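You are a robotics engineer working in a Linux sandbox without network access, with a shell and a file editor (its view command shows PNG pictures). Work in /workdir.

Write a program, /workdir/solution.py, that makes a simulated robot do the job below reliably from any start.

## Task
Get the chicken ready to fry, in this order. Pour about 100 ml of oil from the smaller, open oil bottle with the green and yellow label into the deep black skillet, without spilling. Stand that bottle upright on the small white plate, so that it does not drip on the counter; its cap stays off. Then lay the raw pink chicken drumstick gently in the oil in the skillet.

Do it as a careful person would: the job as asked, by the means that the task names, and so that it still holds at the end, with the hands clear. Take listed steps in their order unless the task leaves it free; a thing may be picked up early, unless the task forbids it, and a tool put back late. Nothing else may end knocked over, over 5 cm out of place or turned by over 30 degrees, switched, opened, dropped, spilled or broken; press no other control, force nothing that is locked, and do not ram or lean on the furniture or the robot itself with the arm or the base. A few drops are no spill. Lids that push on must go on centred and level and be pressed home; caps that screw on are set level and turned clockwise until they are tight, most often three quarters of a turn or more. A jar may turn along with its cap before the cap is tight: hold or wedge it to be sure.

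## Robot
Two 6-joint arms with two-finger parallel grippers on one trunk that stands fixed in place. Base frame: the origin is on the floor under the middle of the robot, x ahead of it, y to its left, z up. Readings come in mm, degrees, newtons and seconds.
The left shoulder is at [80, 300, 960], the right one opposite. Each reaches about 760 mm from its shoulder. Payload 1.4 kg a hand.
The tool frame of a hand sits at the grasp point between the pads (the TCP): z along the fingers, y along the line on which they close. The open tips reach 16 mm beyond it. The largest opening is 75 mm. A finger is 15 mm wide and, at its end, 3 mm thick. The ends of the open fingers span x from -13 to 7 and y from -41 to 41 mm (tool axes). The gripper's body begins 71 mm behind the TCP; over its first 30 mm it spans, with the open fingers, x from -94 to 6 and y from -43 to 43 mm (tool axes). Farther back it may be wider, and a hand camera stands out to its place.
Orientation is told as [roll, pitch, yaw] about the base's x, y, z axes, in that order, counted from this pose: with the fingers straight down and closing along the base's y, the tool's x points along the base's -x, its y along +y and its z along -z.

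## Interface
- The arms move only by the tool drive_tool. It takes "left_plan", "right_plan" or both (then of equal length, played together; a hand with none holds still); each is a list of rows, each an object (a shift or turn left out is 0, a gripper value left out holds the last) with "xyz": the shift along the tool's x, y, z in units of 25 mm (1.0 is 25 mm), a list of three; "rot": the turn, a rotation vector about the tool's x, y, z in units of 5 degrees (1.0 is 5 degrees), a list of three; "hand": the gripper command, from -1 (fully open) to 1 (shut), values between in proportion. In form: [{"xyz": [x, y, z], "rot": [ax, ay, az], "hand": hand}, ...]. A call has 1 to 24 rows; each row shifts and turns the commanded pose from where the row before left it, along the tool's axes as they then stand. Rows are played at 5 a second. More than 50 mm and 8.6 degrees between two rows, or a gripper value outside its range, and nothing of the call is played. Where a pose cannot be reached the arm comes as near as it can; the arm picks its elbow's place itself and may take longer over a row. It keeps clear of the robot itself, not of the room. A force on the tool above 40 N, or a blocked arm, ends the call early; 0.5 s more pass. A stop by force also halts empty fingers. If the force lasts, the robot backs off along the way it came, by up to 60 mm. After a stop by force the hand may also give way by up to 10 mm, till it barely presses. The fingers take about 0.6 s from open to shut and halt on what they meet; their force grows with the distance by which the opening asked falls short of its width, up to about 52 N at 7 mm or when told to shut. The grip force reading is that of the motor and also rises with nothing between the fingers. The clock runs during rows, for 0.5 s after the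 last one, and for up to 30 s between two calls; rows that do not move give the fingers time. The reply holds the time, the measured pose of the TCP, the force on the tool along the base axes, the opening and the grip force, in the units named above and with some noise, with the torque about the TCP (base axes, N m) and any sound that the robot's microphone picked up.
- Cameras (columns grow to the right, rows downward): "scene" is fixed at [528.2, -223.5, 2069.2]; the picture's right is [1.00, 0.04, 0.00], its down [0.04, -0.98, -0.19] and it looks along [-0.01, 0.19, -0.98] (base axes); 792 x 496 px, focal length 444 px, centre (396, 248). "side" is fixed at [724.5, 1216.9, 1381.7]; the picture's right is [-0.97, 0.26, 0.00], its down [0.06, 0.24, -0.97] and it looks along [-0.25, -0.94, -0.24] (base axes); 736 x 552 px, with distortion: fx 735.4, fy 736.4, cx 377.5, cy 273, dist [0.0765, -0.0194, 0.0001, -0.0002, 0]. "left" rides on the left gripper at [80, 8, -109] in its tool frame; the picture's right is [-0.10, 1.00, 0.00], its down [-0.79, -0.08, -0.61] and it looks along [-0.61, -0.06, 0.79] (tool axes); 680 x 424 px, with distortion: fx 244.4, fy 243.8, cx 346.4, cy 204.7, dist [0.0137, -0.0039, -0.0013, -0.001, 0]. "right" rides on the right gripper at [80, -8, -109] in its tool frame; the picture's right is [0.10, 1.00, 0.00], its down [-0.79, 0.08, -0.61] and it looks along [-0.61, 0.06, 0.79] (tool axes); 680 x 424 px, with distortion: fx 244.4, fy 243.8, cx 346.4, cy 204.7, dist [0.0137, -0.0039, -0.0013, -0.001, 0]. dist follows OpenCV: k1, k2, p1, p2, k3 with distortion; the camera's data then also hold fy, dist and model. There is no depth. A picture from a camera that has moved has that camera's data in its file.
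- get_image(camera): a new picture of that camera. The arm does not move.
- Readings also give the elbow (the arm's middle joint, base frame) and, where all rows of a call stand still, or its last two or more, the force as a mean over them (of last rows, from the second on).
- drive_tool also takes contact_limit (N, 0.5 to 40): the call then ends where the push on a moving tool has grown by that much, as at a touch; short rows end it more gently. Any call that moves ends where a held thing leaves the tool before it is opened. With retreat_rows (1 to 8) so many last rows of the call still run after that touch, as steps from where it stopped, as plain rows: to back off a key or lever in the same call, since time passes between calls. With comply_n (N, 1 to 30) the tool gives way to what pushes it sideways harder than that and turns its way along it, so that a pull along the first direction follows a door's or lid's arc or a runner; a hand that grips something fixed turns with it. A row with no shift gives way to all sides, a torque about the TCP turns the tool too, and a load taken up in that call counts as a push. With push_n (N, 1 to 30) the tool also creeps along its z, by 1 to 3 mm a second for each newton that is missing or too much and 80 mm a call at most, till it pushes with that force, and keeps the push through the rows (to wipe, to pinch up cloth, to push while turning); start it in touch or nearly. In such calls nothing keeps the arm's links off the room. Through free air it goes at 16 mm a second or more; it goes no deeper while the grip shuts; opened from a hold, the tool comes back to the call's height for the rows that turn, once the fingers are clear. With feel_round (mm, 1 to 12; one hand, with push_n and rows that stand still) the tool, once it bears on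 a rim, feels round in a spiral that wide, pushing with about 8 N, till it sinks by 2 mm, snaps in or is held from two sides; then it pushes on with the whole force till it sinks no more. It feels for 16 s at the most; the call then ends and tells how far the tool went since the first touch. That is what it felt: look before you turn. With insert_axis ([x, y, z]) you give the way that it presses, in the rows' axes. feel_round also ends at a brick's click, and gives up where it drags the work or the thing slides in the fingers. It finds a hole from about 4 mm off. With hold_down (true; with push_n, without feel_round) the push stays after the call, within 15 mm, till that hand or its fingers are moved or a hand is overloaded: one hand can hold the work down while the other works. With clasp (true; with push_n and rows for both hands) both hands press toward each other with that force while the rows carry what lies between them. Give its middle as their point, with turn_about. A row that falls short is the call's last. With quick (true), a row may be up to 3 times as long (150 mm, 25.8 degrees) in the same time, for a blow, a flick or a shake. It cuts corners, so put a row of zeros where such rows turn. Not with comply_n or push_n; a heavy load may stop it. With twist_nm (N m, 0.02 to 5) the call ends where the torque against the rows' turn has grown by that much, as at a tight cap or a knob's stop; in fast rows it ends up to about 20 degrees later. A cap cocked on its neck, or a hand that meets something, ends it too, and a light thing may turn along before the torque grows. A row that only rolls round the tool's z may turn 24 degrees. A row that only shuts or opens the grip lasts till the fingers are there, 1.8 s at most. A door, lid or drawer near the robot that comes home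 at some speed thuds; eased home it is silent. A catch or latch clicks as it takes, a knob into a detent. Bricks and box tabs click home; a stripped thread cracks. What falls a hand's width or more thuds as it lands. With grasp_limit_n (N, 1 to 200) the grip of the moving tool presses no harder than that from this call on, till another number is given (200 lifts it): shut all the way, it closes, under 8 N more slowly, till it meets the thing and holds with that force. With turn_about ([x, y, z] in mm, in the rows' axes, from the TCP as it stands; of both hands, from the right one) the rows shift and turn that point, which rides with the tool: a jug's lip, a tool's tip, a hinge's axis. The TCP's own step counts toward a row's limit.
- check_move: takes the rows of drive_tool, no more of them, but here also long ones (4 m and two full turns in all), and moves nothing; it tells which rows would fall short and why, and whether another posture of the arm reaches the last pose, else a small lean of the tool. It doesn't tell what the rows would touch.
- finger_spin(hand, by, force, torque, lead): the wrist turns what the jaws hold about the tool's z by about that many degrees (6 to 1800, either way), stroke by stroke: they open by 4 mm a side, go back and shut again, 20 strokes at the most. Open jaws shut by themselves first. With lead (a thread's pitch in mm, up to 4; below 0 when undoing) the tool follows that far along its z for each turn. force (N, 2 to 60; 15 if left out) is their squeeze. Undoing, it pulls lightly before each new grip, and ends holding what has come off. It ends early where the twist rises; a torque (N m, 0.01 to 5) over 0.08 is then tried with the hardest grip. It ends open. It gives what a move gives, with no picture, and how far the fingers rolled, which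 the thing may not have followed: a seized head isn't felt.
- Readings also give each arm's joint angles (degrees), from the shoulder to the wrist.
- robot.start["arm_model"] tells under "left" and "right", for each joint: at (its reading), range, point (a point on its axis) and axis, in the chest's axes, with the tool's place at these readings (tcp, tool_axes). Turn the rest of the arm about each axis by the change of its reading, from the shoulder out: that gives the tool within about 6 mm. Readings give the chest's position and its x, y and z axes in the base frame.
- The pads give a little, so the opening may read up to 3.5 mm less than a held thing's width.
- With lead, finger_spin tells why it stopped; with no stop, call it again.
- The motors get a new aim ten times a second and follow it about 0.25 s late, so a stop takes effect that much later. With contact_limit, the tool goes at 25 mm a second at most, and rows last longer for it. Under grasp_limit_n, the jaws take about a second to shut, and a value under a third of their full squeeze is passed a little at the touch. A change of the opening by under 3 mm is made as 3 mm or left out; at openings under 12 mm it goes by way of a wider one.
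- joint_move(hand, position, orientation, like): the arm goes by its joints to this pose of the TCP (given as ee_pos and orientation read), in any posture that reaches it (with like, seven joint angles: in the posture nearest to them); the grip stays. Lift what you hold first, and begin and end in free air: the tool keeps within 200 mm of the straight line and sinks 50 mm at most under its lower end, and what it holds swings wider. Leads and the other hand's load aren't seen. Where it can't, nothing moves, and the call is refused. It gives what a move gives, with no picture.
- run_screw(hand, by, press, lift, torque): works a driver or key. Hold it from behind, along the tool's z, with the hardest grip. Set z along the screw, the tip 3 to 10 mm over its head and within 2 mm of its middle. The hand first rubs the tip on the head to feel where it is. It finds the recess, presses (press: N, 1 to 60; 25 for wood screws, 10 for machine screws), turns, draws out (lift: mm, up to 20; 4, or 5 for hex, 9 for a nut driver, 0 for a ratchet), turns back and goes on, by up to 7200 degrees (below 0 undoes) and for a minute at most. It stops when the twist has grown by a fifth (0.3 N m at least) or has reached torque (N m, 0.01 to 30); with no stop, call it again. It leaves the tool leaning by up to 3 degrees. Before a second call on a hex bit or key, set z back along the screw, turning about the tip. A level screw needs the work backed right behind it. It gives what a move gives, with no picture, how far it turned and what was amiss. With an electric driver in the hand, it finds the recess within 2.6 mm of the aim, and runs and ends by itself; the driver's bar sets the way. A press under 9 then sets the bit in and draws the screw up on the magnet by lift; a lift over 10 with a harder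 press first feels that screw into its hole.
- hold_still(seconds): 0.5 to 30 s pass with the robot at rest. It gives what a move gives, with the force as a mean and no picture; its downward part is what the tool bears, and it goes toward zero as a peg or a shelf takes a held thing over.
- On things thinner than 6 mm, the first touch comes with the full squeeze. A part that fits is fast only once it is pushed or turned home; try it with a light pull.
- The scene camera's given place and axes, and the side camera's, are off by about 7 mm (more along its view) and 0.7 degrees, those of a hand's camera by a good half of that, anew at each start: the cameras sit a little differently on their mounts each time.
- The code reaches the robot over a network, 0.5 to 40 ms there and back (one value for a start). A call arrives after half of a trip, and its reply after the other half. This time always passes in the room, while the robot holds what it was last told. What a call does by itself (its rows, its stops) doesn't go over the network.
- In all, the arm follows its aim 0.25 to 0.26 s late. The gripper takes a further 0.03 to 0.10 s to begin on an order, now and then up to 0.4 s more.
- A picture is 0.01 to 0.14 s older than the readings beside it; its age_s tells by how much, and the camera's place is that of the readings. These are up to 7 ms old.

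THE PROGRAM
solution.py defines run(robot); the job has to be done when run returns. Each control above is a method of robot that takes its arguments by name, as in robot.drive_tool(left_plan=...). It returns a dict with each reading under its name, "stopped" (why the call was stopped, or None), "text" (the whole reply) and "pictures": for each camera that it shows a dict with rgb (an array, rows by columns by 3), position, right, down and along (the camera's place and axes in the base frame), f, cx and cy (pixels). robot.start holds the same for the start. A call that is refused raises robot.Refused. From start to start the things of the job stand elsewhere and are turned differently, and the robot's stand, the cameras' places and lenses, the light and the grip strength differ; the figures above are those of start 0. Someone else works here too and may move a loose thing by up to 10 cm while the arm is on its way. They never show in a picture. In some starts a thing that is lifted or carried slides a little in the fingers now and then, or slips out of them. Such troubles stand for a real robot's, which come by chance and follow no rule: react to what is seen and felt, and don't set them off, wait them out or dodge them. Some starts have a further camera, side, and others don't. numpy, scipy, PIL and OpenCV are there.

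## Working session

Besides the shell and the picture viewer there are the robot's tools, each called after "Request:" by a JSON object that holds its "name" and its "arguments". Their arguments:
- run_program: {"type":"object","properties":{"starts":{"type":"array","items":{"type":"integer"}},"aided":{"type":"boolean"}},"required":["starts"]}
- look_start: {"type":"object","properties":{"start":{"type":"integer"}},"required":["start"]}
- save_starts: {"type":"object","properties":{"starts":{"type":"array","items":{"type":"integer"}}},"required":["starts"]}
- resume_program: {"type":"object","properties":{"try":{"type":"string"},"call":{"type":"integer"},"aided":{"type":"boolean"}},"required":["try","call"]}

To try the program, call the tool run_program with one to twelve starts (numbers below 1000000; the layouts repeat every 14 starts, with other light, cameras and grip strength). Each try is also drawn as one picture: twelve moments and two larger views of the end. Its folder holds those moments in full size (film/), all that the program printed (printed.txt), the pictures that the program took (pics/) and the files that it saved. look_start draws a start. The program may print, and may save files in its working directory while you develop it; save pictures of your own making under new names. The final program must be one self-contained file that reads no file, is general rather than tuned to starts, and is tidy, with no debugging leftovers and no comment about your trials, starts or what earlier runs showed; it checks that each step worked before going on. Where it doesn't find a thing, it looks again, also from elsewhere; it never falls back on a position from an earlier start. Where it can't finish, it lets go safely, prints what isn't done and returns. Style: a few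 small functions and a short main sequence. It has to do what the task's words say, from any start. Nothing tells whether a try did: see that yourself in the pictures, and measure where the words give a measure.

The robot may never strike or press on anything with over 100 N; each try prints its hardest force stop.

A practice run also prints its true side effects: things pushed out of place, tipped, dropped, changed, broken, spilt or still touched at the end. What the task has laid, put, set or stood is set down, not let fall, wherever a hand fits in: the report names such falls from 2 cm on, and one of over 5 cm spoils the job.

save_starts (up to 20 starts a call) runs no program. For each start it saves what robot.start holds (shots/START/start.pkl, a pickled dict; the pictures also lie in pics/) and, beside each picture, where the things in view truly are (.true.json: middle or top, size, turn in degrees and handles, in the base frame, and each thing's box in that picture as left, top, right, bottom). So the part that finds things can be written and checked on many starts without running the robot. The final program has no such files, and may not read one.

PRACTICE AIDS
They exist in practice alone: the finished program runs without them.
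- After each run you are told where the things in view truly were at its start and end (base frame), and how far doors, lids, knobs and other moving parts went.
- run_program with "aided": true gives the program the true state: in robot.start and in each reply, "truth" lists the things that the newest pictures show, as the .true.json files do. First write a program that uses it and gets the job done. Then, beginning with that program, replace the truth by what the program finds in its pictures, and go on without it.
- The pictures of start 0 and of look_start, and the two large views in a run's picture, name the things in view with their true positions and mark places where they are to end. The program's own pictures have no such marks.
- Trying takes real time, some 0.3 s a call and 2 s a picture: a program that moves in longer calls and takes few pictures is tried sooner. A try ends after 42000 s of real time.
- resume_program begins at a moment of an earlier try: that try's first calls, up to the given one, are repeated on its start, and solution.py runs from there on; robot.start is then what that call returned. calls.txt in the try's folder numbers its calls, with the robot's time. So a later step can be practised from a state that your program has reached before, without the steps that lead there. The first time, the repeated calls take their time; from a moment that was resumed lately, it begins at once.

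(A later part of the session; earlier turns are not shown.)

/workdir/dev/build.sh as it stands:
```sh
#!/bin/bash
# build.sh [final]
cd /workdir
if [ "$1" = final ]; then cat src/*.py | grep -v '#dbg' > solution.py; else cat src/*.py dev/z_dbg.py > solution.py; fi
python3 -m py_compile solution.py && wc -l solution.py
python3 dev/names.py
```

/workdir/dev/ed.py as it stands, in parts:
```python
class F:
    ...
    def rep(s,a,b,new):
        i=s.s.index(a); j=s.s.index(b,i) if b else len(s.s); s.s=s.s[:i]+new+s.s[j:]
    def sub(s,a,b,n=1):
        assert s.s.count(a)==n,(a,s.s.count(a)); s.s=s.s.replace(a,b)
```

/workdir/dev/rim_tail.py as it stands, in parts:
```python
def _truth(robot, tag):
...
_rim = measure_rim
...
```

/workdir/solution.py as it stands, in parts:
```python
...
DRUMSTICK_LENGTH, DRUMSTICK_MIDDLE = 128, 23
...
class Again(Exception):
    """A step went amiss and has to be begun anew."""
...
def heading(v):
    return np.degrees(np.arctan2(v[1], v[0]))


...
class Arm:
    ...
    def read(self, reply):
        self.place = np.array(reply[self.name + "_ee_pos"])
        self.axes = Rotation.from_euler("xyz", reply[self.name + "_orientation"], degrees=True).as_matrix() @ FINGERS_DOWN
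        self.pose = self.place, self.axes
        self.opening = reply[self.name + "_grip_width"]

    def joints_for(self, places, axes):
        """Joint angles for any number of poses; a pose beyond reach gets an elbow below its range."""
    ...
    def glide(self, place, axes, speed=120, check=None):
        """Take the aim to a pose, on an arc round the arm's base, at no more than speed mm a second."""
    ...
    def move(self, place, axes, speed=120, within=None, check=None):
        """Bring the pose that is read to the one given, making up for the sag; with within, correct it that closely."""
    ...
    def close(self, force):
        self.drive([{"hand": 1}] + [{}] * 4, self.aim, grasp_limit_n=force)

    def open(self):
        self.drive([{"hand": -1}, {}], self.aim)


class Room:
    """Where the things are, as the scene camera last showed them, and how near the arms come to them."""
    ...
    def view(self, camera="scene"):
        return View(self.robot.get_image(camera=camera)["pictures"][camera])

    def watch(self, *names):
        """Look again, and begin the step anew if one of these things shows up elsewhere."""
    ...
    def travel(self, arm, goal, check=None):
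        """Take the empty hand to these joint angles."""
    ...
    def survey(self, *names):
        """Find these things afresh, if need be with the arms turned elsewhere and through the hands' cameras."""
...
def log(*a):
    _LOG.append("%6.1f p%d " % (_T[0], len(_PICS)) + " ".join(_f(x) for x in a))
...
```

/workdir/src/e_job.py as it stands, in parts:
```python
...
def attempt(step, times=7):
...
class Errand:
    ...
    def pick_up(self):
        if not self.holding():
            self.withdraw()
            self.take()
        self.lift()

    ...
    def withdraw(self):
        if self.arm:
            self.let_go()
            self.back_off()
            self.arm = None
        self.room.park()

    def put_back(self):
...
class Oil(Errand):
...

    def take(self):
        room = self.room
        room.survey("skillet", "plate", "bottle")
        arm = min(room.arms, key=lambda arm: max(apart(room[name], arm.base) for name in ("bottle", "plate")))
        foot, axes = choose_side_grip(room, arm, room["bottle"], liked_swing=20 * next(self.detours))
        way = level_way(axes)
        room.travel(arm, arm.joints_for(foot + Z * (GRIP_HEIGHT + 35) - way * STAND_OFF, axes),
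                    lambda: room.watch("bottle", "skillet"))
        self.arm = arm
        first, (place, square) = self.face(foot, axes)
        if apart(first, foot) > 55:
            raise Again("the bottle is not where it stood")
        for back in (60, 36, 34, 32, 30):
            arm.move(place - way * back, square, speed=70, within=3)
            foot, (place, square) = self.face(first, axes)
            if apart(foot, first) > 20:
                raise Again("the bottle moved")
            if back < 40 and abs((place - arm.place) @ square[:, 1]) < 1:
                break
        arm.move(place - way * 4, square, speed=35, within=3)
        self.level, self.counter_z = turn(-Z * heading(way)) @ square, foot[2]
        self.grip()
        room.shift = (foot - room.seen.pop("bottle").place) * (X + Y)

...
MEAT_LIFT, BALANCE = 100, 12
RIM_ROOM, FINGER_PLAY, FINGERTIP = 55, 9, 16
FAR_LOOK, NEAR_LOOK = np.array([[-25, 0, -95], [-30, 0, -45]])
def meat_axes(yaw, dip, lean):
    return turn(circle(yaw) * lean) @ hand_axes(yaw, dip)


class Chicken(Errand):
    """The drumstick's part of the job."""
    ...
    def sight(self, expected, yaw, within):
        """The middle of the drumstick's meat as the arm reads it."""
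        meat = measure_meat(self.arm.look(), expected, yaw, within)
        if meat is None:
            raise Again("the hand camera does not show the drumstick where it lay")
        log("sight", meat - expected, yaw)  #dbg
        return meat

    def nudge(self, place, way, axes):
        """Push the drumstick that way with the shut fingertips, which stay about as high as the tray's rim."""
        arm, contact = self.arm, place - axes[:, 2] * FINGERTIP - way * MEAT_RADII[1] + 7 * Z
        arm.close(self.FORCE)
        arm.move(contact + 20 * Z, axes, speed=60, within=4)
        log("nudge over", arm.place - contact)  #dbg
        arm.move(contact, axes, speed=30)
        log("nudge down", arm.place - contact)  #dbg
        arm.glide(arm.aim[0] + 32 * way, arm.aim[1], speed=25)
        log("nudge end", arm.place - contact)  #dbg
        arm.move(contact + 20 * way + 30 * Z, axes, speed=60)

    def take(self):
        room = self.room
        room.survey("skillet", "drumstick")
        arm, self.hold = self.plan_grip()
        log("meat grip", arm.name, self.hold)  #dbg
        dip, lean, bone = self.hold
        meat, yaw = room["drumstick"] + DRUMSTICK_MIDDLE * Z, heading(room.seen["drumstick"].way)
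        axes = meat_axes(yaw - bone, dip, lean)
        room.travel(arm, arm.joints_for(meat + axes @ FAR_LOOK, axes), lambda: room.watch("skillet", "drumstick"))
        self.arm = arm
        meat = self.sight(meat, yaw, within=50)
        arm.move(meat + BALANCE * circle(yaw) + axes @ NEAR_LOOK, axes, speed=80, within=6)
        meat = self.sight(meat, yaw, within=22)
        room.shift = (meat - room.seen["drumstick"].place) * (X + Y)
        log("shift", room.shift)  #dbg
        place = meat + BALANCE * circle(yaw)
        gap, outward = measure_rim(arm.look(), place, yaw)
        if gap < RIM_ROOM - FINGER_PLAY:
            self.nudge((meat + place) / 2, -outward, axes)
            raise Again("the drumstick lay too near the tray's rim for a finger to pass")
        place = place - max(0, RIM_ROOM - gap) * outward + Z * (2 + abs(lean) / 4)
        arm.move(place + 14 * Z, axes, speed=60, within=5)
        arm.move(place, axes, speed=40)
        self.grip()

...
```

```bash
cd /workdir; cat dev/rim_tail.py; echo -------; cat dev/chicken_tail.py; echo ------; cat dev/mock.py; echo -----; cat dev/z_dbg.py; cat dev/ed.py
```

```text
def _truth(robot, tag):
    T = robot.get_image(camera="scene").get("truth") or []
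    T = T.get("things", []) if isinstance(T, dict) else T
    T = {t["name"]: t for t in T}
    d, t = T.get("chicken drumstick"), T.get("chicken tray")
    if d and t:
        meat = np.array(d["centre"]) - 24 * circle(d["yaw"])
        local = (meat - t["centre"]) @ turn(Z * t["yaw"])
        log("TRUTH", tag, "gap", 105 - abs(local[0]), "skew", d["yaw"] - t["yaw"] + 90, "drum", d["centre"], d["yaw"], d["tilt"], "tray", t["centre"], t["yaw"], t["tilt"])
    else:
        log("TRUTH", tag, d and d["centre"], t and t["centre"])
_rim = measure_rim
def _run(robot):
    global measure_rim
    room = Room(robot); chicken = Chicken(room)
    seed = int(abs(robot.start["left_ee_pos"][0] * 10 + robot.start["right_ee_pos"][1] * 10))
    nudge = chicken.nudge
    def shove(place, way, axes, far):
        arm, contact = chicken.arm, place - axes[:, 2] * FINGERTIP - way * 32 + 7 * Z
        arm.close(12); arm.move(contact + 30 * Z, axes, speed=60, within=4); arm.move(contact, axes, speed=30, within=3)
        arm.glide(arm.aim[0] + (far + 6) * way, arm.aim[1], speed=25); arm.move(contact + 10 * way + 40 * Z, axes, speed=60)
    def toward_rim(want):
        global measure_rim
        gap = [0]
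        def fake(*a):
            gap[0], outward = _rim(*a)
            return (0, -outward) if gap[0] < 99 else (0, circle(a[2] + 90))
        measure_rim = fake
        chicken.nudge = lambda meat, way, axes: shove(meat + room.seen['drumstick'].way * want - 8 * Z, way, axes, min(gap[0], 70) - 22)
        try:
            chicken.withdraw(); chicken.take()
        except Again as e:
            log("setup", want, e)
        measure_rim, chicken.nudge = _rim, nudge
        chicken.withdraw(); _truth(robot, "set up")
    def pick():
        chicken.withdraw(); _truth(robot, "before pick"); chicken.pick_up()
    toward_rim((10, 14, 18, 22)[seed % 4])
    attempt(pick); _truth(robot, "lifted"); chicken.put_back(); _truth(robot, "put back")
    for _ in range(seed % 3): next(chicken.detours)
    toward_rim((20, 24, 12, 16)[seed % 4])
    attempt(chicken.lay); _truth(robot, "end")
-------


def _truth(robot, tag):
    T = robot.get_image(camera="scene").get("truth") or []
    T = T.get("things", []) if isinstance(T, dict) else T
    log("TRUTH", tag, *[(t["name"][8:], t["centre"], t.get("yaw"), t.get("tilt")) for t in T if t["name"].startswith("chicken")])
def _run(robot):
    robot.start = dict(robot.start, pictures=robot.get_image(camera="scene")["pictures"])
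    room = Room(robot)
    survey = room.survey
    def logged(*names):
        survey(*names); _truth(robot, "survey")
    room.survey = logged
    attempt(Chicken(room).lay)
------
"""mock.py first last : kinematic mock with random troubles"""
import sys,pickle,glob,types,traceback,collections
G={'log':lambda *a:None}
exec(''.join(open(f).read() for f in sorted(glob.glob('/workdir/src/*.py'))),G); globals().update({k:v for k,v in G.items() if k!='__name__'})
try: LAY=pickle.load(open('/workdir/dev/lay.pkl','rb'))
except Exception:
    LAY=[]
    for s in range(14):
        st=pickle.load(open(f'/workdir/shots/{s}/start.pkl','rb')); r=Room(types.SimpleNamespace(start=st))
        LAY.append(({k:v for k,v in st.items() if k!='pictures'},{k:tuple(v) for k,v in r.seen.items()}))
    pickle.dump(LAY,open('/workdir/dev/lay.pkl','wb'))
class V:
    def __init__(s,p): s.place=np.zeros(3); s.rgb=np.zeros((2,2,3))
    def project(s,p): return np.zeros(2)
class W:
    Refused=type('Refused',(Exception,),{})
    def __init__(s,seed,kind):
        s.rng=r=np.random.default_rng(seed); st,th=LAY[seed%14]; s.start=dict(st,pictures={'scene':0}); s.th={k:Thing(v[0].copy(),v[1]) for k,v in th.items()}
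        s.cmd={}; s.open={}; s.held=None; s.ml=s.ml0=r.uniform(290,430); s.n=0; s.kind=kind; s.done=False; s.note=''
        for n in('left','right'):
            a=Arm(s,n); s.cmd[n]=a.pose; s.open[n]=75
        s.at=r.integers(5,150); s.dist=r.uniform(60,260)
    def pose(s,n):
        p,R=s.cmd[n]
        if s.held and s.held[0]==n:
            low=(p+R@s.held[2])[2]-COUNTER_Z
            if low<0: p=p-Z*low
        return p,R
    def reply(s,stopped=None):
        d=dict(stopped=stopped)
        for n in s.cmd:
            p,R=s.pose(n); d[n+'_ee_pos']=p; d[n+'_orientation']=Rotation.from_matrix(R@FINGERS_DOWN).as_euler('xyz',degrees=True); d[n+'_grip_width']=s.open[n]
            if stopped: s.cmd[n]=p,R
        return d
    def bottle(s):
        if s.held and s.held[1]=='bottle':
            p,R=s.pose(s.held[0]); return p+R@s.held[2],R@s.held[3]
        return s.th['bottle'].place,Z
    def head(s):
        sl=-np.tan(np.arcsin(min(s.bottle()[1][2],.9))); h=np.arange(-400,30,.5)
        return np.interp(s.ml,oil_volume(lambda z:h-13+sl*(z-233)),h)
    def release(s,scatter=0):
        n,k,o,w=s.held; p,R=s.pose(n); s.held=None
        s.th[k]=Thing((p+R@o+s.rng.normal(size=3)*scatter)*(X+Y)+Z*COUNTER_Z,None if k=='bottle' else turn(Z*s.rng.normal()*scatter*1.5)@unit(R@w*(X+Y)))
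    def hold_still(s,seconds): return s.reply()
    def get_image(s,camera): return {'pictures':{camera:0}}
    def shove(s,k):
        rad=dict(skillet=135,plate=100,bottle=35,drumstick=45); fwd=LAY[s.seed%14][1]['drumstick'][1]; edge=LAY[s.seed%14][1]['drumstick'][0]@fwd-80
        for _ in range(200):
            d=circle(s.rng.uniform(0,360))*s.rng.uniform(40,100); p=s.th[k].place+d
            if all(apart(p,s.th[o].place)>rad[k]+rad[o]+5 for o in rad if o!=k and not(s.held and s.held[1]==o)) and p@fwd-rad[k]*.7>edge:
                s.th[k]=Thing(p,s.th[k].way); s.note='%s by %s'%(k,d[:2].round()); return
    def drive_tool(s,grasp_limit_n=None,**pl):
        (n,rows),=pl.items(); n=n[:-5]; s.n+=1; assert 1<=len(rows)<=24 and s.n<1500
        for r in rows:
            if np.linalg.norm(r.get('xyz',0))>2 or np.linalg.norm(r.get('rot',0))*5>8.6: s.note+=' LONGROW'; raise s.Refused('long row')
        if s.kind=='refuse' and s.n==s.at: raise s.Refused('test')
        for r in rows:
            p,R=s.cmd[n]; s.cmd[n]=p,R=p+R@np.array(r.get('xyz',[0,0,0]))*25,R@turn(np.array(r.get('rot',[0,0,0.]))*5)
            if r.get('hand')==-1:
                s.open[n]=75
                if s.held and s.held[0]==n:
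                    if (p+R@s.held[2])[2]>COUNTER_Z+10: s.note+=' DROP'
                    s.release()
            if r.get('hand')==1 and not s.held:
                s.open[n]=0
                for k,h,o in(('bottle',109,65),('drumstick',23,47)):
                    t=s.th[k]
                    if np.linalg.norm(t.place+Z*h-p)<25: s.held=(n,k,R.T@(t.place-p),R.T@(Z if k=='bottle' else t.way)); s.open[n]=o
            if not s.done:
                k=s.kind.split()
                if k[0]=='move' and np.linalg.norm(s.th[k[1]].place+Z*100-p)<s.dist+(60 if k[2]!='-' else 0) and (s.held[1] if s.held else '-')==k[2] and s.n>6 and (k[1]!='plate' or s.ml<s.ml0-50) and (k[1]!='drumstick' or s.ml<s.ml0-50):
                    s.shove(k[1]); s.done=True
                if k[0]=='slip' and s.held and s.held[1]==k[1] and (p+R@s.held[2])[2]>COUNTER_Z+80:
                    s.release(20); s.open[n]=0; s.done=True; s.note='yaw %.0f'%heading(s.th['drumstick'].way); return s.reply('slip')
                if k[0]=='slide' and s.held and s.held[1]=='bottle' and (p+R@s.held[2])[2]>COUNTER_Z+80 and s.bottle()[1][2]>.9 and (k[1]=='early' or s.ml<s.ml0-50):
                    s.held=(n,'bottle',s.held[2]-s.held[3]*s.rng.uniform(15,45),s.held[3]); s.done=True
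                if k[0]=='stop' and s.n==s.at and s.rng.random()<.4: s.done=True; return s.reply('force')
        if s.held and s.held[1]=='bottle' and s.bottle()[1][2]<.5 and s.head()>1:
            f,a=s.bottle(); s.ml-=s.head()**2/7
            if apart(f+233*a,s.th['skillet'].place)>120 and 'SPILL' not in s.note: s.note+=' SPILL'
        return s.reply()
KINDS=['move bottle -','move drumstick -','move skillet bottle','move skillet drumstick','move plate bottle','slip bottle','slip drumstick','stop','refuse','slide early','slide late']
if __name__=='__main__':
  kinds=[k for k in KINDS if len(sys.argv)<4 or sys.argv[3] in k]; tally=collections.Counter()
  for seed in range(int(sys.argv[1]),int(sys.argv[2])):
    kind=kinds[seed//14%len(kinds)]; w=W(seed,kind); w.seed=seed; out=[]
    G.update(View=V,camera_shift=lambda *a:np.zeros(3),print=out.append,
      measure_bottle=lambda v,e,*a:w.bottle() if np.linalg.norm(w.bottle()[0]-e)<150 else None,
      measure_oil=lambda *a:(np.full(160,.02),np.full(160,w.ml+w.rng.normal()*4),np.full(160,w.head()+w.rng.normal()*.7)),
      measure_rim=lambda *a:(60.,-Y),
      measure_meat=lambda v,e,y,within:(m if np.linalg.norm((m:=w.th['drumstick'].place+23*Z)-e)<within else None))
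    G['FINDERS'].update({k:(lambda v,near=None,k=k:w.th[k]) for k in w.th})
    try: G['run'](w)
    except Exception: out.append('CRASH '+traceback.format_exc()[-400:])
    ok=abs(w.ml0-w.ml-100)<16 and apart(w.th['bottle'].place,w.th['plate'].place)<35 and apart(w.th['drumstick'].place,w.th['skillet'].place)<90 and not w.held and not any(x in w.note for x in('SPILL','DROP','LONG'))
    if kind=='refuse': ok=not w.held and not w.note and len([o for o in out if 'Poured' not in o])<=1
    tally[kind,ok]+=1
    if not ok: print(seed,'L%d'%(seed%14),kind,w.note,'ml %.0f'%(w.ml0-w.ml),[o for o in dict.fromkeys(out) if 'Poured' not in o and 'moved' not in o],flush=True)
  print({k:'%d/%d'%(tally[k,True],tally[k,True]+tally[k,False]) for k in kinds})
-----


_T = [0]
def _f(v):
    if isinstance(v, (tuple, list)): return "(" + " ".join(_f(x) for x in v) + ")"
    if isinstance(v, np.ndarray): return "[" + " ".join("%.1f" % x for x in v.ravel()) + "]"
    if isinstance(v, (float, np.floating)): return "%.1f" % v
    return str(v)
_LOG = []
def log(*a):
    _LOG.append("%6.1f p%d " % (_T[0], len(_PICS)) + " ".join(_f(x) for x in a))
_print = print
def print(*a):
    log("PRINT", *a); _print(*a)
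_PICS = []
class _Spy:
    def __init__(s, r):
        s.r = r; s.start = r.start; s.Refused = r.Refused; s.last = r.start
    def __getattr__(s, n):
        def call(**k):
            rep = getattr(s.r, n)(**k)
            if n == "get_image":
                pic = {a: b for a, b in rep["pictures"][k["camera"]].items() if a != "rgb"}
                _PICS.append(dict(camera=k["camera"], pic=pic, truth=rep.get("truth"), read={a: b for a, b in s.last.items() if a not in ("pictures", "text", "truth", "arm_model")}))
            else:
                s.last = rep; _T[0] = rep.get("time", _T[0])
                extra = [l for l in rep["text"].splitlines() if any(w in l for w in ("sound", "reach", "stopped", "left the", "heard"))]
                if extra or rep["stopped"]: log("REPLY", rep["stopped"], *extra)
            return rep
        return call
_run = run
def run(robot):
    import pickle, traceback
    try:
        _run(_Spy(robot))
    except Exception:
        log(traceback.format_exc()); _print(traceback.format_exc().splitlines()[-1])
    finally:
        open("log.txt", "w").write("\n".join(_LOG) + "\n")
        pickle.dump(_PICS, open("pics.pkl", "wb"))
class F:
    def __init__(s,p): s.p='/workdir/src/'+p; s.s=open(s.p).read()
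    def __enter__(s): return s
    def __exit__(s,t,*a):
        if t is None: open(s.p,'w').write(s.s)
    def rep(s,a,b,new):
        i=s.s.index(a); j=s.s.index(b,i) if b else len(s.s); s.s=s.s[:i]+new+s.s[j:]
    def sub(s,a,b,n=1):
        assert s.s.count(a)==n,(a,s.s.count(a)); s.s=s.s.replace(a,b)
```

```bash
cd /workdir; ls runs | tail -20; for s in 12 5 2; do echo "== $s"; grep -E "TRUTH|nudge|PRINT|rim|meat grip|setup" runs/033_start$s/log.txt | cut -c1-220 | head -70; done
```

```text
030_start309
030_start310
030_start311
030_start312
030_start313
030_start314
030_start315
031_start311
032_start0
032_start11
032_start12
032_start13
032_start2
032_start9
033_start1
033_start11
033_start12
033_start13
033_start2
033_start5
== 12
  13.0 p1 meat grip right (60 24 0)
  22.6 p7 rim 190.8 58.0 [-0.7 -0.7 0.0]
  41.5 p7 setup 14 the drumstick lay too near the tray's rim for a finger to pass
  49.8 p8 TRUTH set up gap 32.1 skew 6.0 drum (589.0 -229.0 938.0) -38.0 0 tray (653.0 -193.0 929.0) 46.0 0
  49.8 p9 TRUTH before pick gap 32.1 skew 6.0 drum (589.0 -229.0 938.0) -38.0 0 tray (653.0 -193.0 929.0) 46.0 0
  49.8 p10 meat grip right (60 12 0)
  59.5 p16 rim 148.9 33.0 [-0.6 -0.8 0.0]
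  68.8 p16 nudge over [-0.2 0.3 19.5]
  70.5 p16 nudge down [0.7 -0.0 4.2]
  73.2 p16 nudge end [17.3 21.0 14.5]
  74.3 p16 PRINT pick: the drumstick lay too near the tray's rim for a finger to pass
  82.3 p17 TRUTH before pick gap 43.6 skew -1.0 drum (594.0 -222.0 938.0) -45.0 0 tray (653.0 -193.0 929.0) 46.0 0
  82.3 p18 meat grip right (55 12 0)
  91.9 p24 rim 203.9 37.0 [-0.7 -0.7 0.0]
 101.8 p24 nudge over [-0.3 0.3 18.8]
 103.5 p24 nudge down [-1.2 -1.0 1.1]
 106.2 p24 nudge end [19.9 19.4 10.8]
 107.5 p24 PRINT pick: the drumstick lay too near the tray's rim for a finger to pass
 115.2 p25 TRUTH before pick gap 45.8 skew -3.0 drum (595.0 -221.0 938.0) -47.0 0 tray (653.0 -193.0 929.0) 46.0 0
 115.2 p26 meat grip right (55 12 0)
 124.5 p32 rim 196.7 41.0 [-0.7 -0.7 0.0]
 133.6 p32 nudge over [0.1 -0.1 19.1]
 135.3 p32 nudge down [-1.1 -1.1 0.3]
 138.1 p32 nudge end [20.4 18.6 12.9]
 139.2 p32 PRINT pick: the drumstick lay too near the tray's rim for a finger to pass
 147.1 p33 TRUTH before pick gap 51.5 skew -8.0 drum (598.0 -218.0 938.0) -52.0 0 tray (654.0 -193.0 929.0) 46.0 0
 147.1 p34 meat grip right (50 12 0)
 156.5 p40 rim 198.3 45.0 [-0.8 -0.7 0.0]
 165.6 p40 nudge over [0.5 -1.1 19.4]
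 167.3 p40 nudge down [-0.9 0.2 1.7]
 170.0 p40 nudge end [23.8 17.5 13.6]
 171.1 p40 PRINT pick: the drumstick lay too near the tray's rim for a finger to pass
 179.0 p41 TRUTH before pick gap 52.2 skew -8.0 drum (599.0 -218.0 938.0) -52.0 0 tray (654.0 -193.0 929.0) 46.0 0
 179.0 p42 meat grip right (50 12 0)
 188.7 p48 rim 199.4 45.0 [-0.8 -0.7 0.0]
 198.0 p48 nudge over [0.8 0.1 18.6]
 199.5 p48 nudge down [-0.9 -0.2 1.3]
 202.3 p48 nudge end [23.6 16.3 13.0]
 203.4 p48 PRINT pick: the drumstick lay too near the tray's rim for a finger to pass
 211.3 p49 TRUTH before pick gap 52.2 skew -8.0 drum (599.0 -218.0 938.0) -52.0 0 tray (654.0 -193.0 929.0) 46.0 0
 211.3 p50 meat grip right (50 12 0)
 220.6 p56 rim 198.0 46.0 [-0.8 -0.6 0.0]
 232.2 p57 TRUTH lifted gap 26.1 skew -11.0 drum (569.0 -222.0 1040.0) -56.0 3 tray (657.0 -192.0 929.0) 45.0 0
 251.9 p58 TRUTH put back gap 63.0 skew -12.0 drum (605.0 -216.0 938.0) -56.0 0 tray (653.0 -197.0 929.0) 46.0 0
 251.9 p59 meat grip right (70 24 0)
 261.2 p65 rim 176.3 62.0 [-0.8 -0.6 0.0]
 280.1 p65 setup 24 the drumstick lay too near the tray's rim for a finger to pass
 288.4 p66 TRUTH set up gap 30.5 skew -10.0 drum (578.0 -234.0 938.0) -54.0 0 tray (653.0 -197.0 929.0) 46.0 0
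 288.4 p68 meat grip right (50 12 0)
 297.4 p74 rim 172.2 26.0 [-0.8 -0.6 0.0]
 306.4 p74 nudge over [0.2 -0.3 19.0]
 308.1 p74 nudge down [-1.0 -0.7 1.0]
 310.9 p74 nudge end [24.3 16.8 12.1]
 312.0 p74 PRINT lay: the drumstick lay too near the tray's rim for a finger to pass
 319.7 p76 meat grip right (50 12 0)
 329.2 p82 rim 175.4 26.0 [-0.8 -0.6 0.0]
 338.3 p82 nudge over [1.4 -0.4 19.4]
 340.0 p82 nudge down [-0.3 0.1 0.7]
 342.7 p82 nudge end [24.4 16.1 12.3]
 343.8 p82 PRINT lay: the drumstick lay too near the tray's rim for a finger to pass
 351.9 p84 meat grip right (50 12 0)
 361.7 p90 rim 187.2 28.0 [-0.8 -0.6 0.0]
 370.9 p90 nudge over [0.2 -0.3 20.2]
 372.6 p90 nudge down [0.4 -0.8 3.7]
 375.4 p90 nudge end [22.5 18.1 8.5]
 376.7 p90 PRINT lay: the drumstick lay too near the tray's rim for a finger to pass
 384.6 p92 meat grip right (75 24 0)
 394.4 p98 rim 191.3 55.0 [-0.9 -0.4 0.0]
 404.5 p98 PRINT lay: stopped in row 9 (right hand): the held thing left the tool; the commanded pose is now the measured one
 412.3 p100 meat grip right (90 -24 180)
== 5
  16.4 p1 meat grip left (55 0 0)
  25.4 p6 rim 210.6 60.0 [0.0 -1.0 0.0]
  44.6 p6 setup 22 the drumstick lay too near the tray's rim for a finger to pass
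  52.2 p7 TRUTH set up gap 29.6 skew 1.0 drum (533.0 351.0 938.0) 1.0 0 tray (549.0 426.0 929.0) 90.0 0
  52.2 p8 TRUTH before pick gap 29.6 skew 1.0 drum (533.0 351.0 938.0) 1.0 0 tray (549.0 426.0 929.0) 90.0 0
  52.2 p9 meat grip left (55 12 0)
  60.2 p14 rim 164.5 32.0 [0.0 -1.0 0.0]
  69.3 p14 nudge over [-0.3 -0.9 20.3]
  71.0 p14 nudge down [-0.5 -0.9 7.8]
  73.7 p14 nudge end [1.6 26.8 6.9]
  75.0 p14 PRINT pick: the drumstick lay too near the tray's rim for a finger to pass
  82.5 p15 TRUTH before pick gap 52.2 skew -15.0 drum (537.0 367.0 938.0) -15.0 0 tray (549.0 426.0 929.0) 90.0 0
  82.5 p16 meat grip left (55 -12 0)
  90.5 p21 rim 213.2 52.0 [-0.2 -1.0 0.0]
 101.2 p22 TRUTH lifted gap 49.0 skew -12.0 drum (535.0 365.0 1038.0) -12.0 0 tray (549.0 426.0 929.0) 90.0 0
 117.9 p23 TRUTH put back gap 48.4 skew -13.0 drum (540.0 364.0 938.0) -13.0 0 tray (549.0 426.0 929.0) 90.0 0
 117.9 p24 meat grip left (55 0 0)
 126.2 p29 rim 212.1 48.0 [-0.2 -1.0 0.0]
 143.6 p29 setup 16 the drumstick lay too near the tray's rim for a finger to pass
 151.3 p30 TRUTH set up gap 29.4 skew -5.0 drum (539.0 339.0 938.0) -3.0 0 tray (547.0 417.0 929.0) 92.0 0
 151.3 p32 meat grip left (55 12 0)
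 159.6 p37 rim 173.5 30.0 [-0.0 -1.0 0.0]
 168.8 p37 nudge over [-0.1 0.0 18.3]
 170.4 p37 nudge down [-0.4 0.0 4.7]
 173.1 p37 nudge end [2.7 27.0 5.3]
 174.4 p37 PRINT lay: the drumstick lay too near the tray's rim for a finger to pass
 182.1 p39 meat grip left (50 -12 0)
 190.4 p44 rim 178.0 57.0 [-0.3 -1.0 0.0]
 227.8 p46 PRINT lay: stopped in row 16 (left hand): the held thing left the tool; the commanded pose is now the measured one
 236.0 p48 meat grip left (55 0 0)
 245.4 p54 rim 185.1 29.0 [-0.2 1.0 0.0]
 254.5 p54 nudge over [0.2 -0.2 18.8]
 256.2 p54 nudge down [0.3 1.4 4.1]
 259.0 p54 nudge end [4.1 -22.9 5.9]
 260.3 p54 PRINT lay: the drumstick lay too near the tray's rim for a finger to pass
 268.0 p56 meat grip left (55 12 0)
 277.6 p62 rim 62.4 29.0 [-0.3 1.0 0.0]
 286.8 p62 nudge over [0.9 0.2 20.5]
 288.5 p62 nudge down [-0.8 0.3 2.8]
 291.2 p62 nudge end [6.0 -22.5 8.0]
 292.4 p62 PRINT lay: the drumstick lay too near the tray's rim for a finger to pass
 300.0 p64 meat grip left (55 -12 0)
 309.6 p70 rim 175.3 31.0 [-0.3 1.0 0.0]
 319.1 p70 nudge over [0.9 0.4 18.7]
 320.6 p70 nudge down [1.0 1.4 4.8]
 323.3 p70 nudge end [3.8 -23.3 5.2]
 324.6 p70 PRINT lay: the drumstick lay too near the tray's rim for a finger to pass
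 332.7 p72 meat grip left (50 -12 0)
 342.1 p78 rim 174.5 30.0 [-0.2 1.0 0.0]
 351.3 p78 nudge over [0.5 -0.5 21.1]
 353.0 p78 nudge down [2.8 1.3 9.7]
 355.8 p78 nudge end [4.7 -21.2 7.6]
 356.9 p78 PRINT lay: the drumstick lay too near the tray's rim for a finger to pass
 364.9 p80 meat grip left (60 -24 0)
 374.2 p85 PRINT lay: the hand camera does not show the drumstick where it lay
== 2
  16.7 p1 meat grip left (45 0 0)
  25.4 p6 rim 157.1 57.0 [0.0 -1.0 0.0]
  42.3 p6 setup 10 the drumstick lay too near the tray's rim for a finger to pass
  50.0 p7 TRUTH set up gap 34.2 skew 14.0 drum (538.0 264.0 938.0) 14.0 0 tray (550.0 329.0 929.0) 90.0 0
  50.0 p8 TRUTH before pick gap 34.2 skew 14.0 drum (538.0 264.0 938.0) 14.0 0 tray (550.0 329.0 929.0) 90.0 0
  50.0 p9 meat grip left (45 12 0)
  58.6 p14 rim 90.2 42.0 [0.3 -1.0 0.0]
  67.5 p14 nudge over [0.9 -0.7 20.3]
  69.2 p14 nudge down [1.6 -0.8 2.9]
  72.0 p14 nudge end [-8.7 28.1 -6.7]
  73.7 p14 PRINT pick: the drumstick lay too near the tray's rim for a finger to pass
  81.2 p15 TRUTH before pick gap 63.4 skew -13.0 drum (536.0 283.0 938.0) -13.0 0 tray (550.0 330.0 929.0) 90.0 0
  81.2 p16 meat grip left (45 -12 0)
  89.6 p21 rim 135.3 53.0 [-0.2 -1.0 0.0]
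 101.8 p22 TRUTH lifted gap 61.4 skew -13.0 drum (534.0 281.0 1033.0) -13.0 4 tray (550.0 330.0 929.0) 90.0 0
 119.3 p23 TRUTH put back gap 59.8 skew -14.0 drum (537.0 279.0 938.0) -14.0 0 tray (550.0 330.0 929.0) 90.0 0
 119.3 p24 meat grip left (45 -12 0)
 127.7 p29 rim 133.9 57.0 [-0.2 -1.0 0.0]
 145.0 p29 setup 20 the drumstick lay too near the tray's rim for a finger to pass
 152.4 p30 TRUTH set up gap 28.7 skew -4.0 drum (534.0 250.0 938.0) -4.0 0 tray (549.0 328.0 929.0) 90.0 0
 152.4 p32 meat grip left (45 -24 0)
 161.7 p37 rim 50.0 inf [0.0 0.0 0.0]
 199.4 p41 TRUTH end gap -175.7 skew -26.0 drum (623.0 32.0 939.0) -25.0 0 tray (549.0 322.0 929.0) 91.0 0
```

```bash
cd /workdir; cat dev/t_rim3.py | head -60
```

```text
__name__='x'
exec(open('/workdir/dev/t_rim.py').read())
def scan(view,meat,yaw,steps,skew=np.arange(-45,46,3),half=45):
    gaps, skews = np.arange(26, 76.0), circle(yaw + skew)
    lines = meat + 5 * Z + np.vstack(skews[:, None] * np.arange(-half+.5, half)[:, None]); out=[]
    for outward in circle(yaw + np.array([-90, 90])):
        inner, outer = (view.colours(view.project(lines + np.outer(gaps + step, outward)[:, None])).mean(axis=2) for step in steps)
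        thirds = np.nan_to_num(np.log((outer + 10) / (inner + 10))).reshape(len(gaps), len(skews), 3, -1).mean(axis=3)
        out.append(thirds.min(axis=2).max(axis=1))
    return gaps,np.array(out)
for steps,half in (((-2,2),45),((-3,3),45),((-4,4),45),((-3,3),33),((-4,4),33)):
  for k in (0,1):
    R=[]
    for name,true,yaw,skew,vm in C:
        d,m=vm[k]; true=true+12*np.tan(np.radians(skew))
        gaps,c=scan(mk(d),m+12*circle(yaw),yaw,steps,half=half)
        R.append((gaps[c[0].argmax()]-true,c[0].max(),max(c[1].max(),c[0][gaps<true-13].max(initial=0)),skew))
    R=np.array(R); e=R[:,0]; sk=abs(R[:,3])>20
    print(steps,half,'far near'.split()[k],'err straight %.1f..%.1f skewed %.1f..%.1f'%(e[~sk].min(),e[~sk].max(),e[sk].min(),e[sk].max()),'contrast min',np.sort(R[:,1])[:3].round(2).tolist(),'false',np.sort(R[:,2])[-3:].round(2).tolist())
```

```bash
cd /workdir
python3 - <<'EOF'
exec(open('/workdir/dev/ed.py').read())
with F('e_job.py') as f:
    f.sub("RIM_ROOM, FINGER_PLAY, FINGERTIP = 55, 9, 16","RIM_ROOM, FINGER_PLAY, FINGERTIP = 56, 8, 16")
    f.rep("    def nudge(self","    def take(self):\n        room = self.room\n        room.survey(\"skillet\", \"drumstick\")",'''    def nudge(self, beside, way, axes):
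        """Put the shut fingertips down beside the drumstick and push it that way."""
        arm, start = self.arm, beside - axes[:, 2] * FINGERTIP
        arm.close(self.FORCE)
        arm.move(start + 28 * Z, axes, speed=60, within=4)
        log("nudge over", arm.place - start)  #dbg
        for stroke in range(0, 37, 9):
            arm.move(start + stroke * way, axes, speed=30)
            log("nudge", stroke, (arm.place - start) @ way, (arm.place - start)[2], (arm.aim[0] - start) @ way, (arm.aim[0] - start)[2])  #dbg
        arm.aim = arm.pose
        arm.move(start + 25 * way + 40 * Z, axes, speed=60)

''')
    f.rep('        dip, lean, bone = self.hold\n','        arm.move(place + 14 * Z','''        (dip, lean, bone), (spot, way) = self.hold, room.seen["drumstick"]
        gap, outward = find_rim(room.view(), spot + BALANCE * way, way)
        meat, yaw = room["drumstick"] + DRUMSTICK_MIDDLE * Z, heading(way)
        axes = meat_axes(yaw - bone, dip, lean)
        room.travel(arm, arm.joints_for(meat + axes @ FAR_LOOK, axes), lambda: room.watch("skillet", "drumstick"))
        self.arm = arm
        meat = self.sight(meat, yaw, within=50)
        arm.move(meat + BALANCE * way + axes @ NEAR_LOOK, axes, speed=80, within=6)
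        meat = self.sight(meat, yaw, within=22)
        room.shift = (meat - spot) * (X + Y)
        log("shift", room.shift)  #dbg
        if gap < RIM_ROOM - FINGER_PLAY:
            self.nudge(meat + (BALANCE + 6) * way + np.clip(gap - 6, 22, 32) * outward, -outward, axes)
            raise Again("the drumstick lay too near the tray's rim for a finger to pass")
        place = meat + BALANCE * way - max(0, RIM_ROOM - gap) * outward + Z * (2 + abs(lean) / 4)
''')
EOF
sed -n '/def nudge/,/def lift/p' src/e_job.py
python3 - <<'EOF'
s=open('/workdir/dev/rim_tail.py').read()
i=s.index("_rim = measure_rim")
s=s[:i]+'''_rim = find_rim
def _run(robot):
    global find_rim
    room = Room(robot); chicken = Chicken(room)
    seed = int(abs(robot.start["left_ee_pos"][0] * 10 + robot.start["right_ee_pos"][1] * 10))
    nudge = chicken.nudge
    def shove(place, way, axes, far):
        arm, contact = chicken.arm, place - axes[:, 2] * FINGERTIP - way * 32
        arm.close(12); arm.move(contact + 30 * Z, axes, speed=60, within=4); arm.move(contact, axes, speed=30, within=3)
        arm.glide(arm.aim[0] + (far + 6) * way, arm.aim[1], speed=25); arm.move(contact + 10 * way + 40 * Z, axes, speed=60)
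    def toward_rim(want):
        global find_rim
        gap = [0]
        def fake(*a):
            gap[0], outward = _rim(*a)
            return (0, -outward) if gap[0] < 99 else (0, np.cross(Z, a[2]))
        find_rim = fake
        chicken.nudge = lambda at, way, axes: shove(at + 22 * way + room.seen['drumstick'].way * (want - 12), way, axes, min(gap[0] + 3, 70) - 22)
        try:
            chicken.withdraw(); chicken.take()
        except Again as e:
            log("setup", want, e)
        find_rim, chicken.nudge = _rim, nudge
        chicken.withdraw(); _truth(robot, "set up")
    def pick():
        chicken.withdraw(); _truth(robot, "before pick"); chicken.pick_up()
    toward_rim((10, 14, 18, 22)[seed % 4])
    attempt(pick); _truth(robot, "lifted"); chicken.put_back(); _truth(robot, "put back")
    for _ in range(seed % 3): next(chicken.detours)
    toward_rim((20, 24, 12, 16)[seed % 4])
    attempt(pick); _truth(robot, "lifted")
    attempt(chicken.lay); _truth(robot, "end")
'''
open('/workdir/dev/rim_tail.py','w').write(s)
EOF
sed -i 's/measure_rim=/find_rim=/' dev/mock.py
dev/build.sh; cat dev/rim_tail.py >> solution.py; python3 -m py_compile solution.py; python3 dev/mock.py 0 14
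```

```text
    def nudge(self, beside, way, axes):
        """Put the shut fingertips down beside the drumstick and push it that way."""
        arm, start = self.arm, beside - axes[:, 2] * FINGERTIP
        arm.close(self.FORCE)
        arm.move(start + 28 * Z, axes, speed=60, within=4)
        log("nudge over", arm.place - start)  #dbg
        for stroke in range(0, 37, 9):
            arm.move(start + stroke * way, axes, speed=30)
            log("nudge", stroke, (arm.place - start) @ way, (arm.place - start)[2], (arm.aim[0] - start) @ way, (arm.aim[0] - start)[2])  #dbg
        arm.aim = arm.pose
        arm.move(start + 25 * way + 40 * Z, axes, speed=60)

    def take(self):
        room = self.room
        room.survey("skillet", "drumstick")
        arm, self.hold = self.plan_grip()
        log("meat grip", arm.name, self.hold)  #dbg
        (dip, lean, bone), (spot, way) = self.hold, room.seen["drumstick"]
        gap, outward = find_rim(room.view(), spot + BALANCE * way, way)
        meat, yaw = room["drumstick"] + DRUMSTICK_MIDDLE * Z, heading(way)
        axes = meat_axes(yaw - bone, dip, lean)
        room.travel(arm, arm.joints_for(meat + axes @ FAR_LOOK, axes), lambda: room.watch("skillet", "drumstick"))
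        self.arm = arm
        meat = self.sight(meat, yaw, within=50)
        arm.move(meat + BALANCE * way + axes @ NEAR_LOOK, axes, speed=80, within=6)
        meat = self.sight(meat, yaw, within=22)
        room.shift = (meat - spot) * (X + Y)
        log("shift", room.shift)  #dbg
        if gap < RIM_ROOM - FINGER_PLAY:
            self.nudge(meat + (BALANCE + 6) * way + np.clip(gap - 6, 22, 32) * outward, -outward, axes)
            raise Again("the drumstick lay too near the tray's rim for a finger to pass")
        place = meat + BALANCE * way - max(0, RIM_ROOM - gap) * outward + Z * (2 + abs(lean) / 4)
        arm.move(place + 14 * Z, axes, speed=60, within=5)
        arm.move(place, axes, speed=40)
        self.grip()

    def lift(self):
1187 solution.py
unused: []
4 L4 move bottle - bottle by [67. 37.] ml 0 ['Not done: pour the oil, stand the bottle on the plate, lay the drumstick in the oil (the right arm has no room for the approach).']
13 L13 move bottle - bottle by [ 73. -25.] ml 0 ['Not done: pour the oil, stand the bottle on the plate, lay the drumstick in the oil (the right arm has no room for the approach).']
{'move bottle -': '12/14', 'move drumstick -': '0/0', 'move skillet bottle': '0/0', 'move skillet drumstick': '0/0', 'move plate bottle': '0/0', 'slip bottle': '0/0', 'slip drumstick': '0/0', 'stop': '0/0', 'refuse': '0/0', 'slide early': '0/0', 'slide late': '0/0'}<string>:861: RuntimeWarning: invalid value encountered in arccos
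```

```bash
cd /workdir; python3 - <<'EOF'
exec(open('/workdir/dev/ed.py').read())
with F('e_job.py') as f:
    f.sub('''        arm.aim = arm.pose
        arm.move(start + 25 * way + 40 * Z, axes, speed=60)
''','''        arm.move(start + 25 * way + 40 * Z, axes, speed=60, within=8)
''')
EOF
dev/build.sh; cat dev/rim_tail.py >> solution.py; python3 -m py_compile solution.py
```

```text
1186 solution.py
unused: []
```

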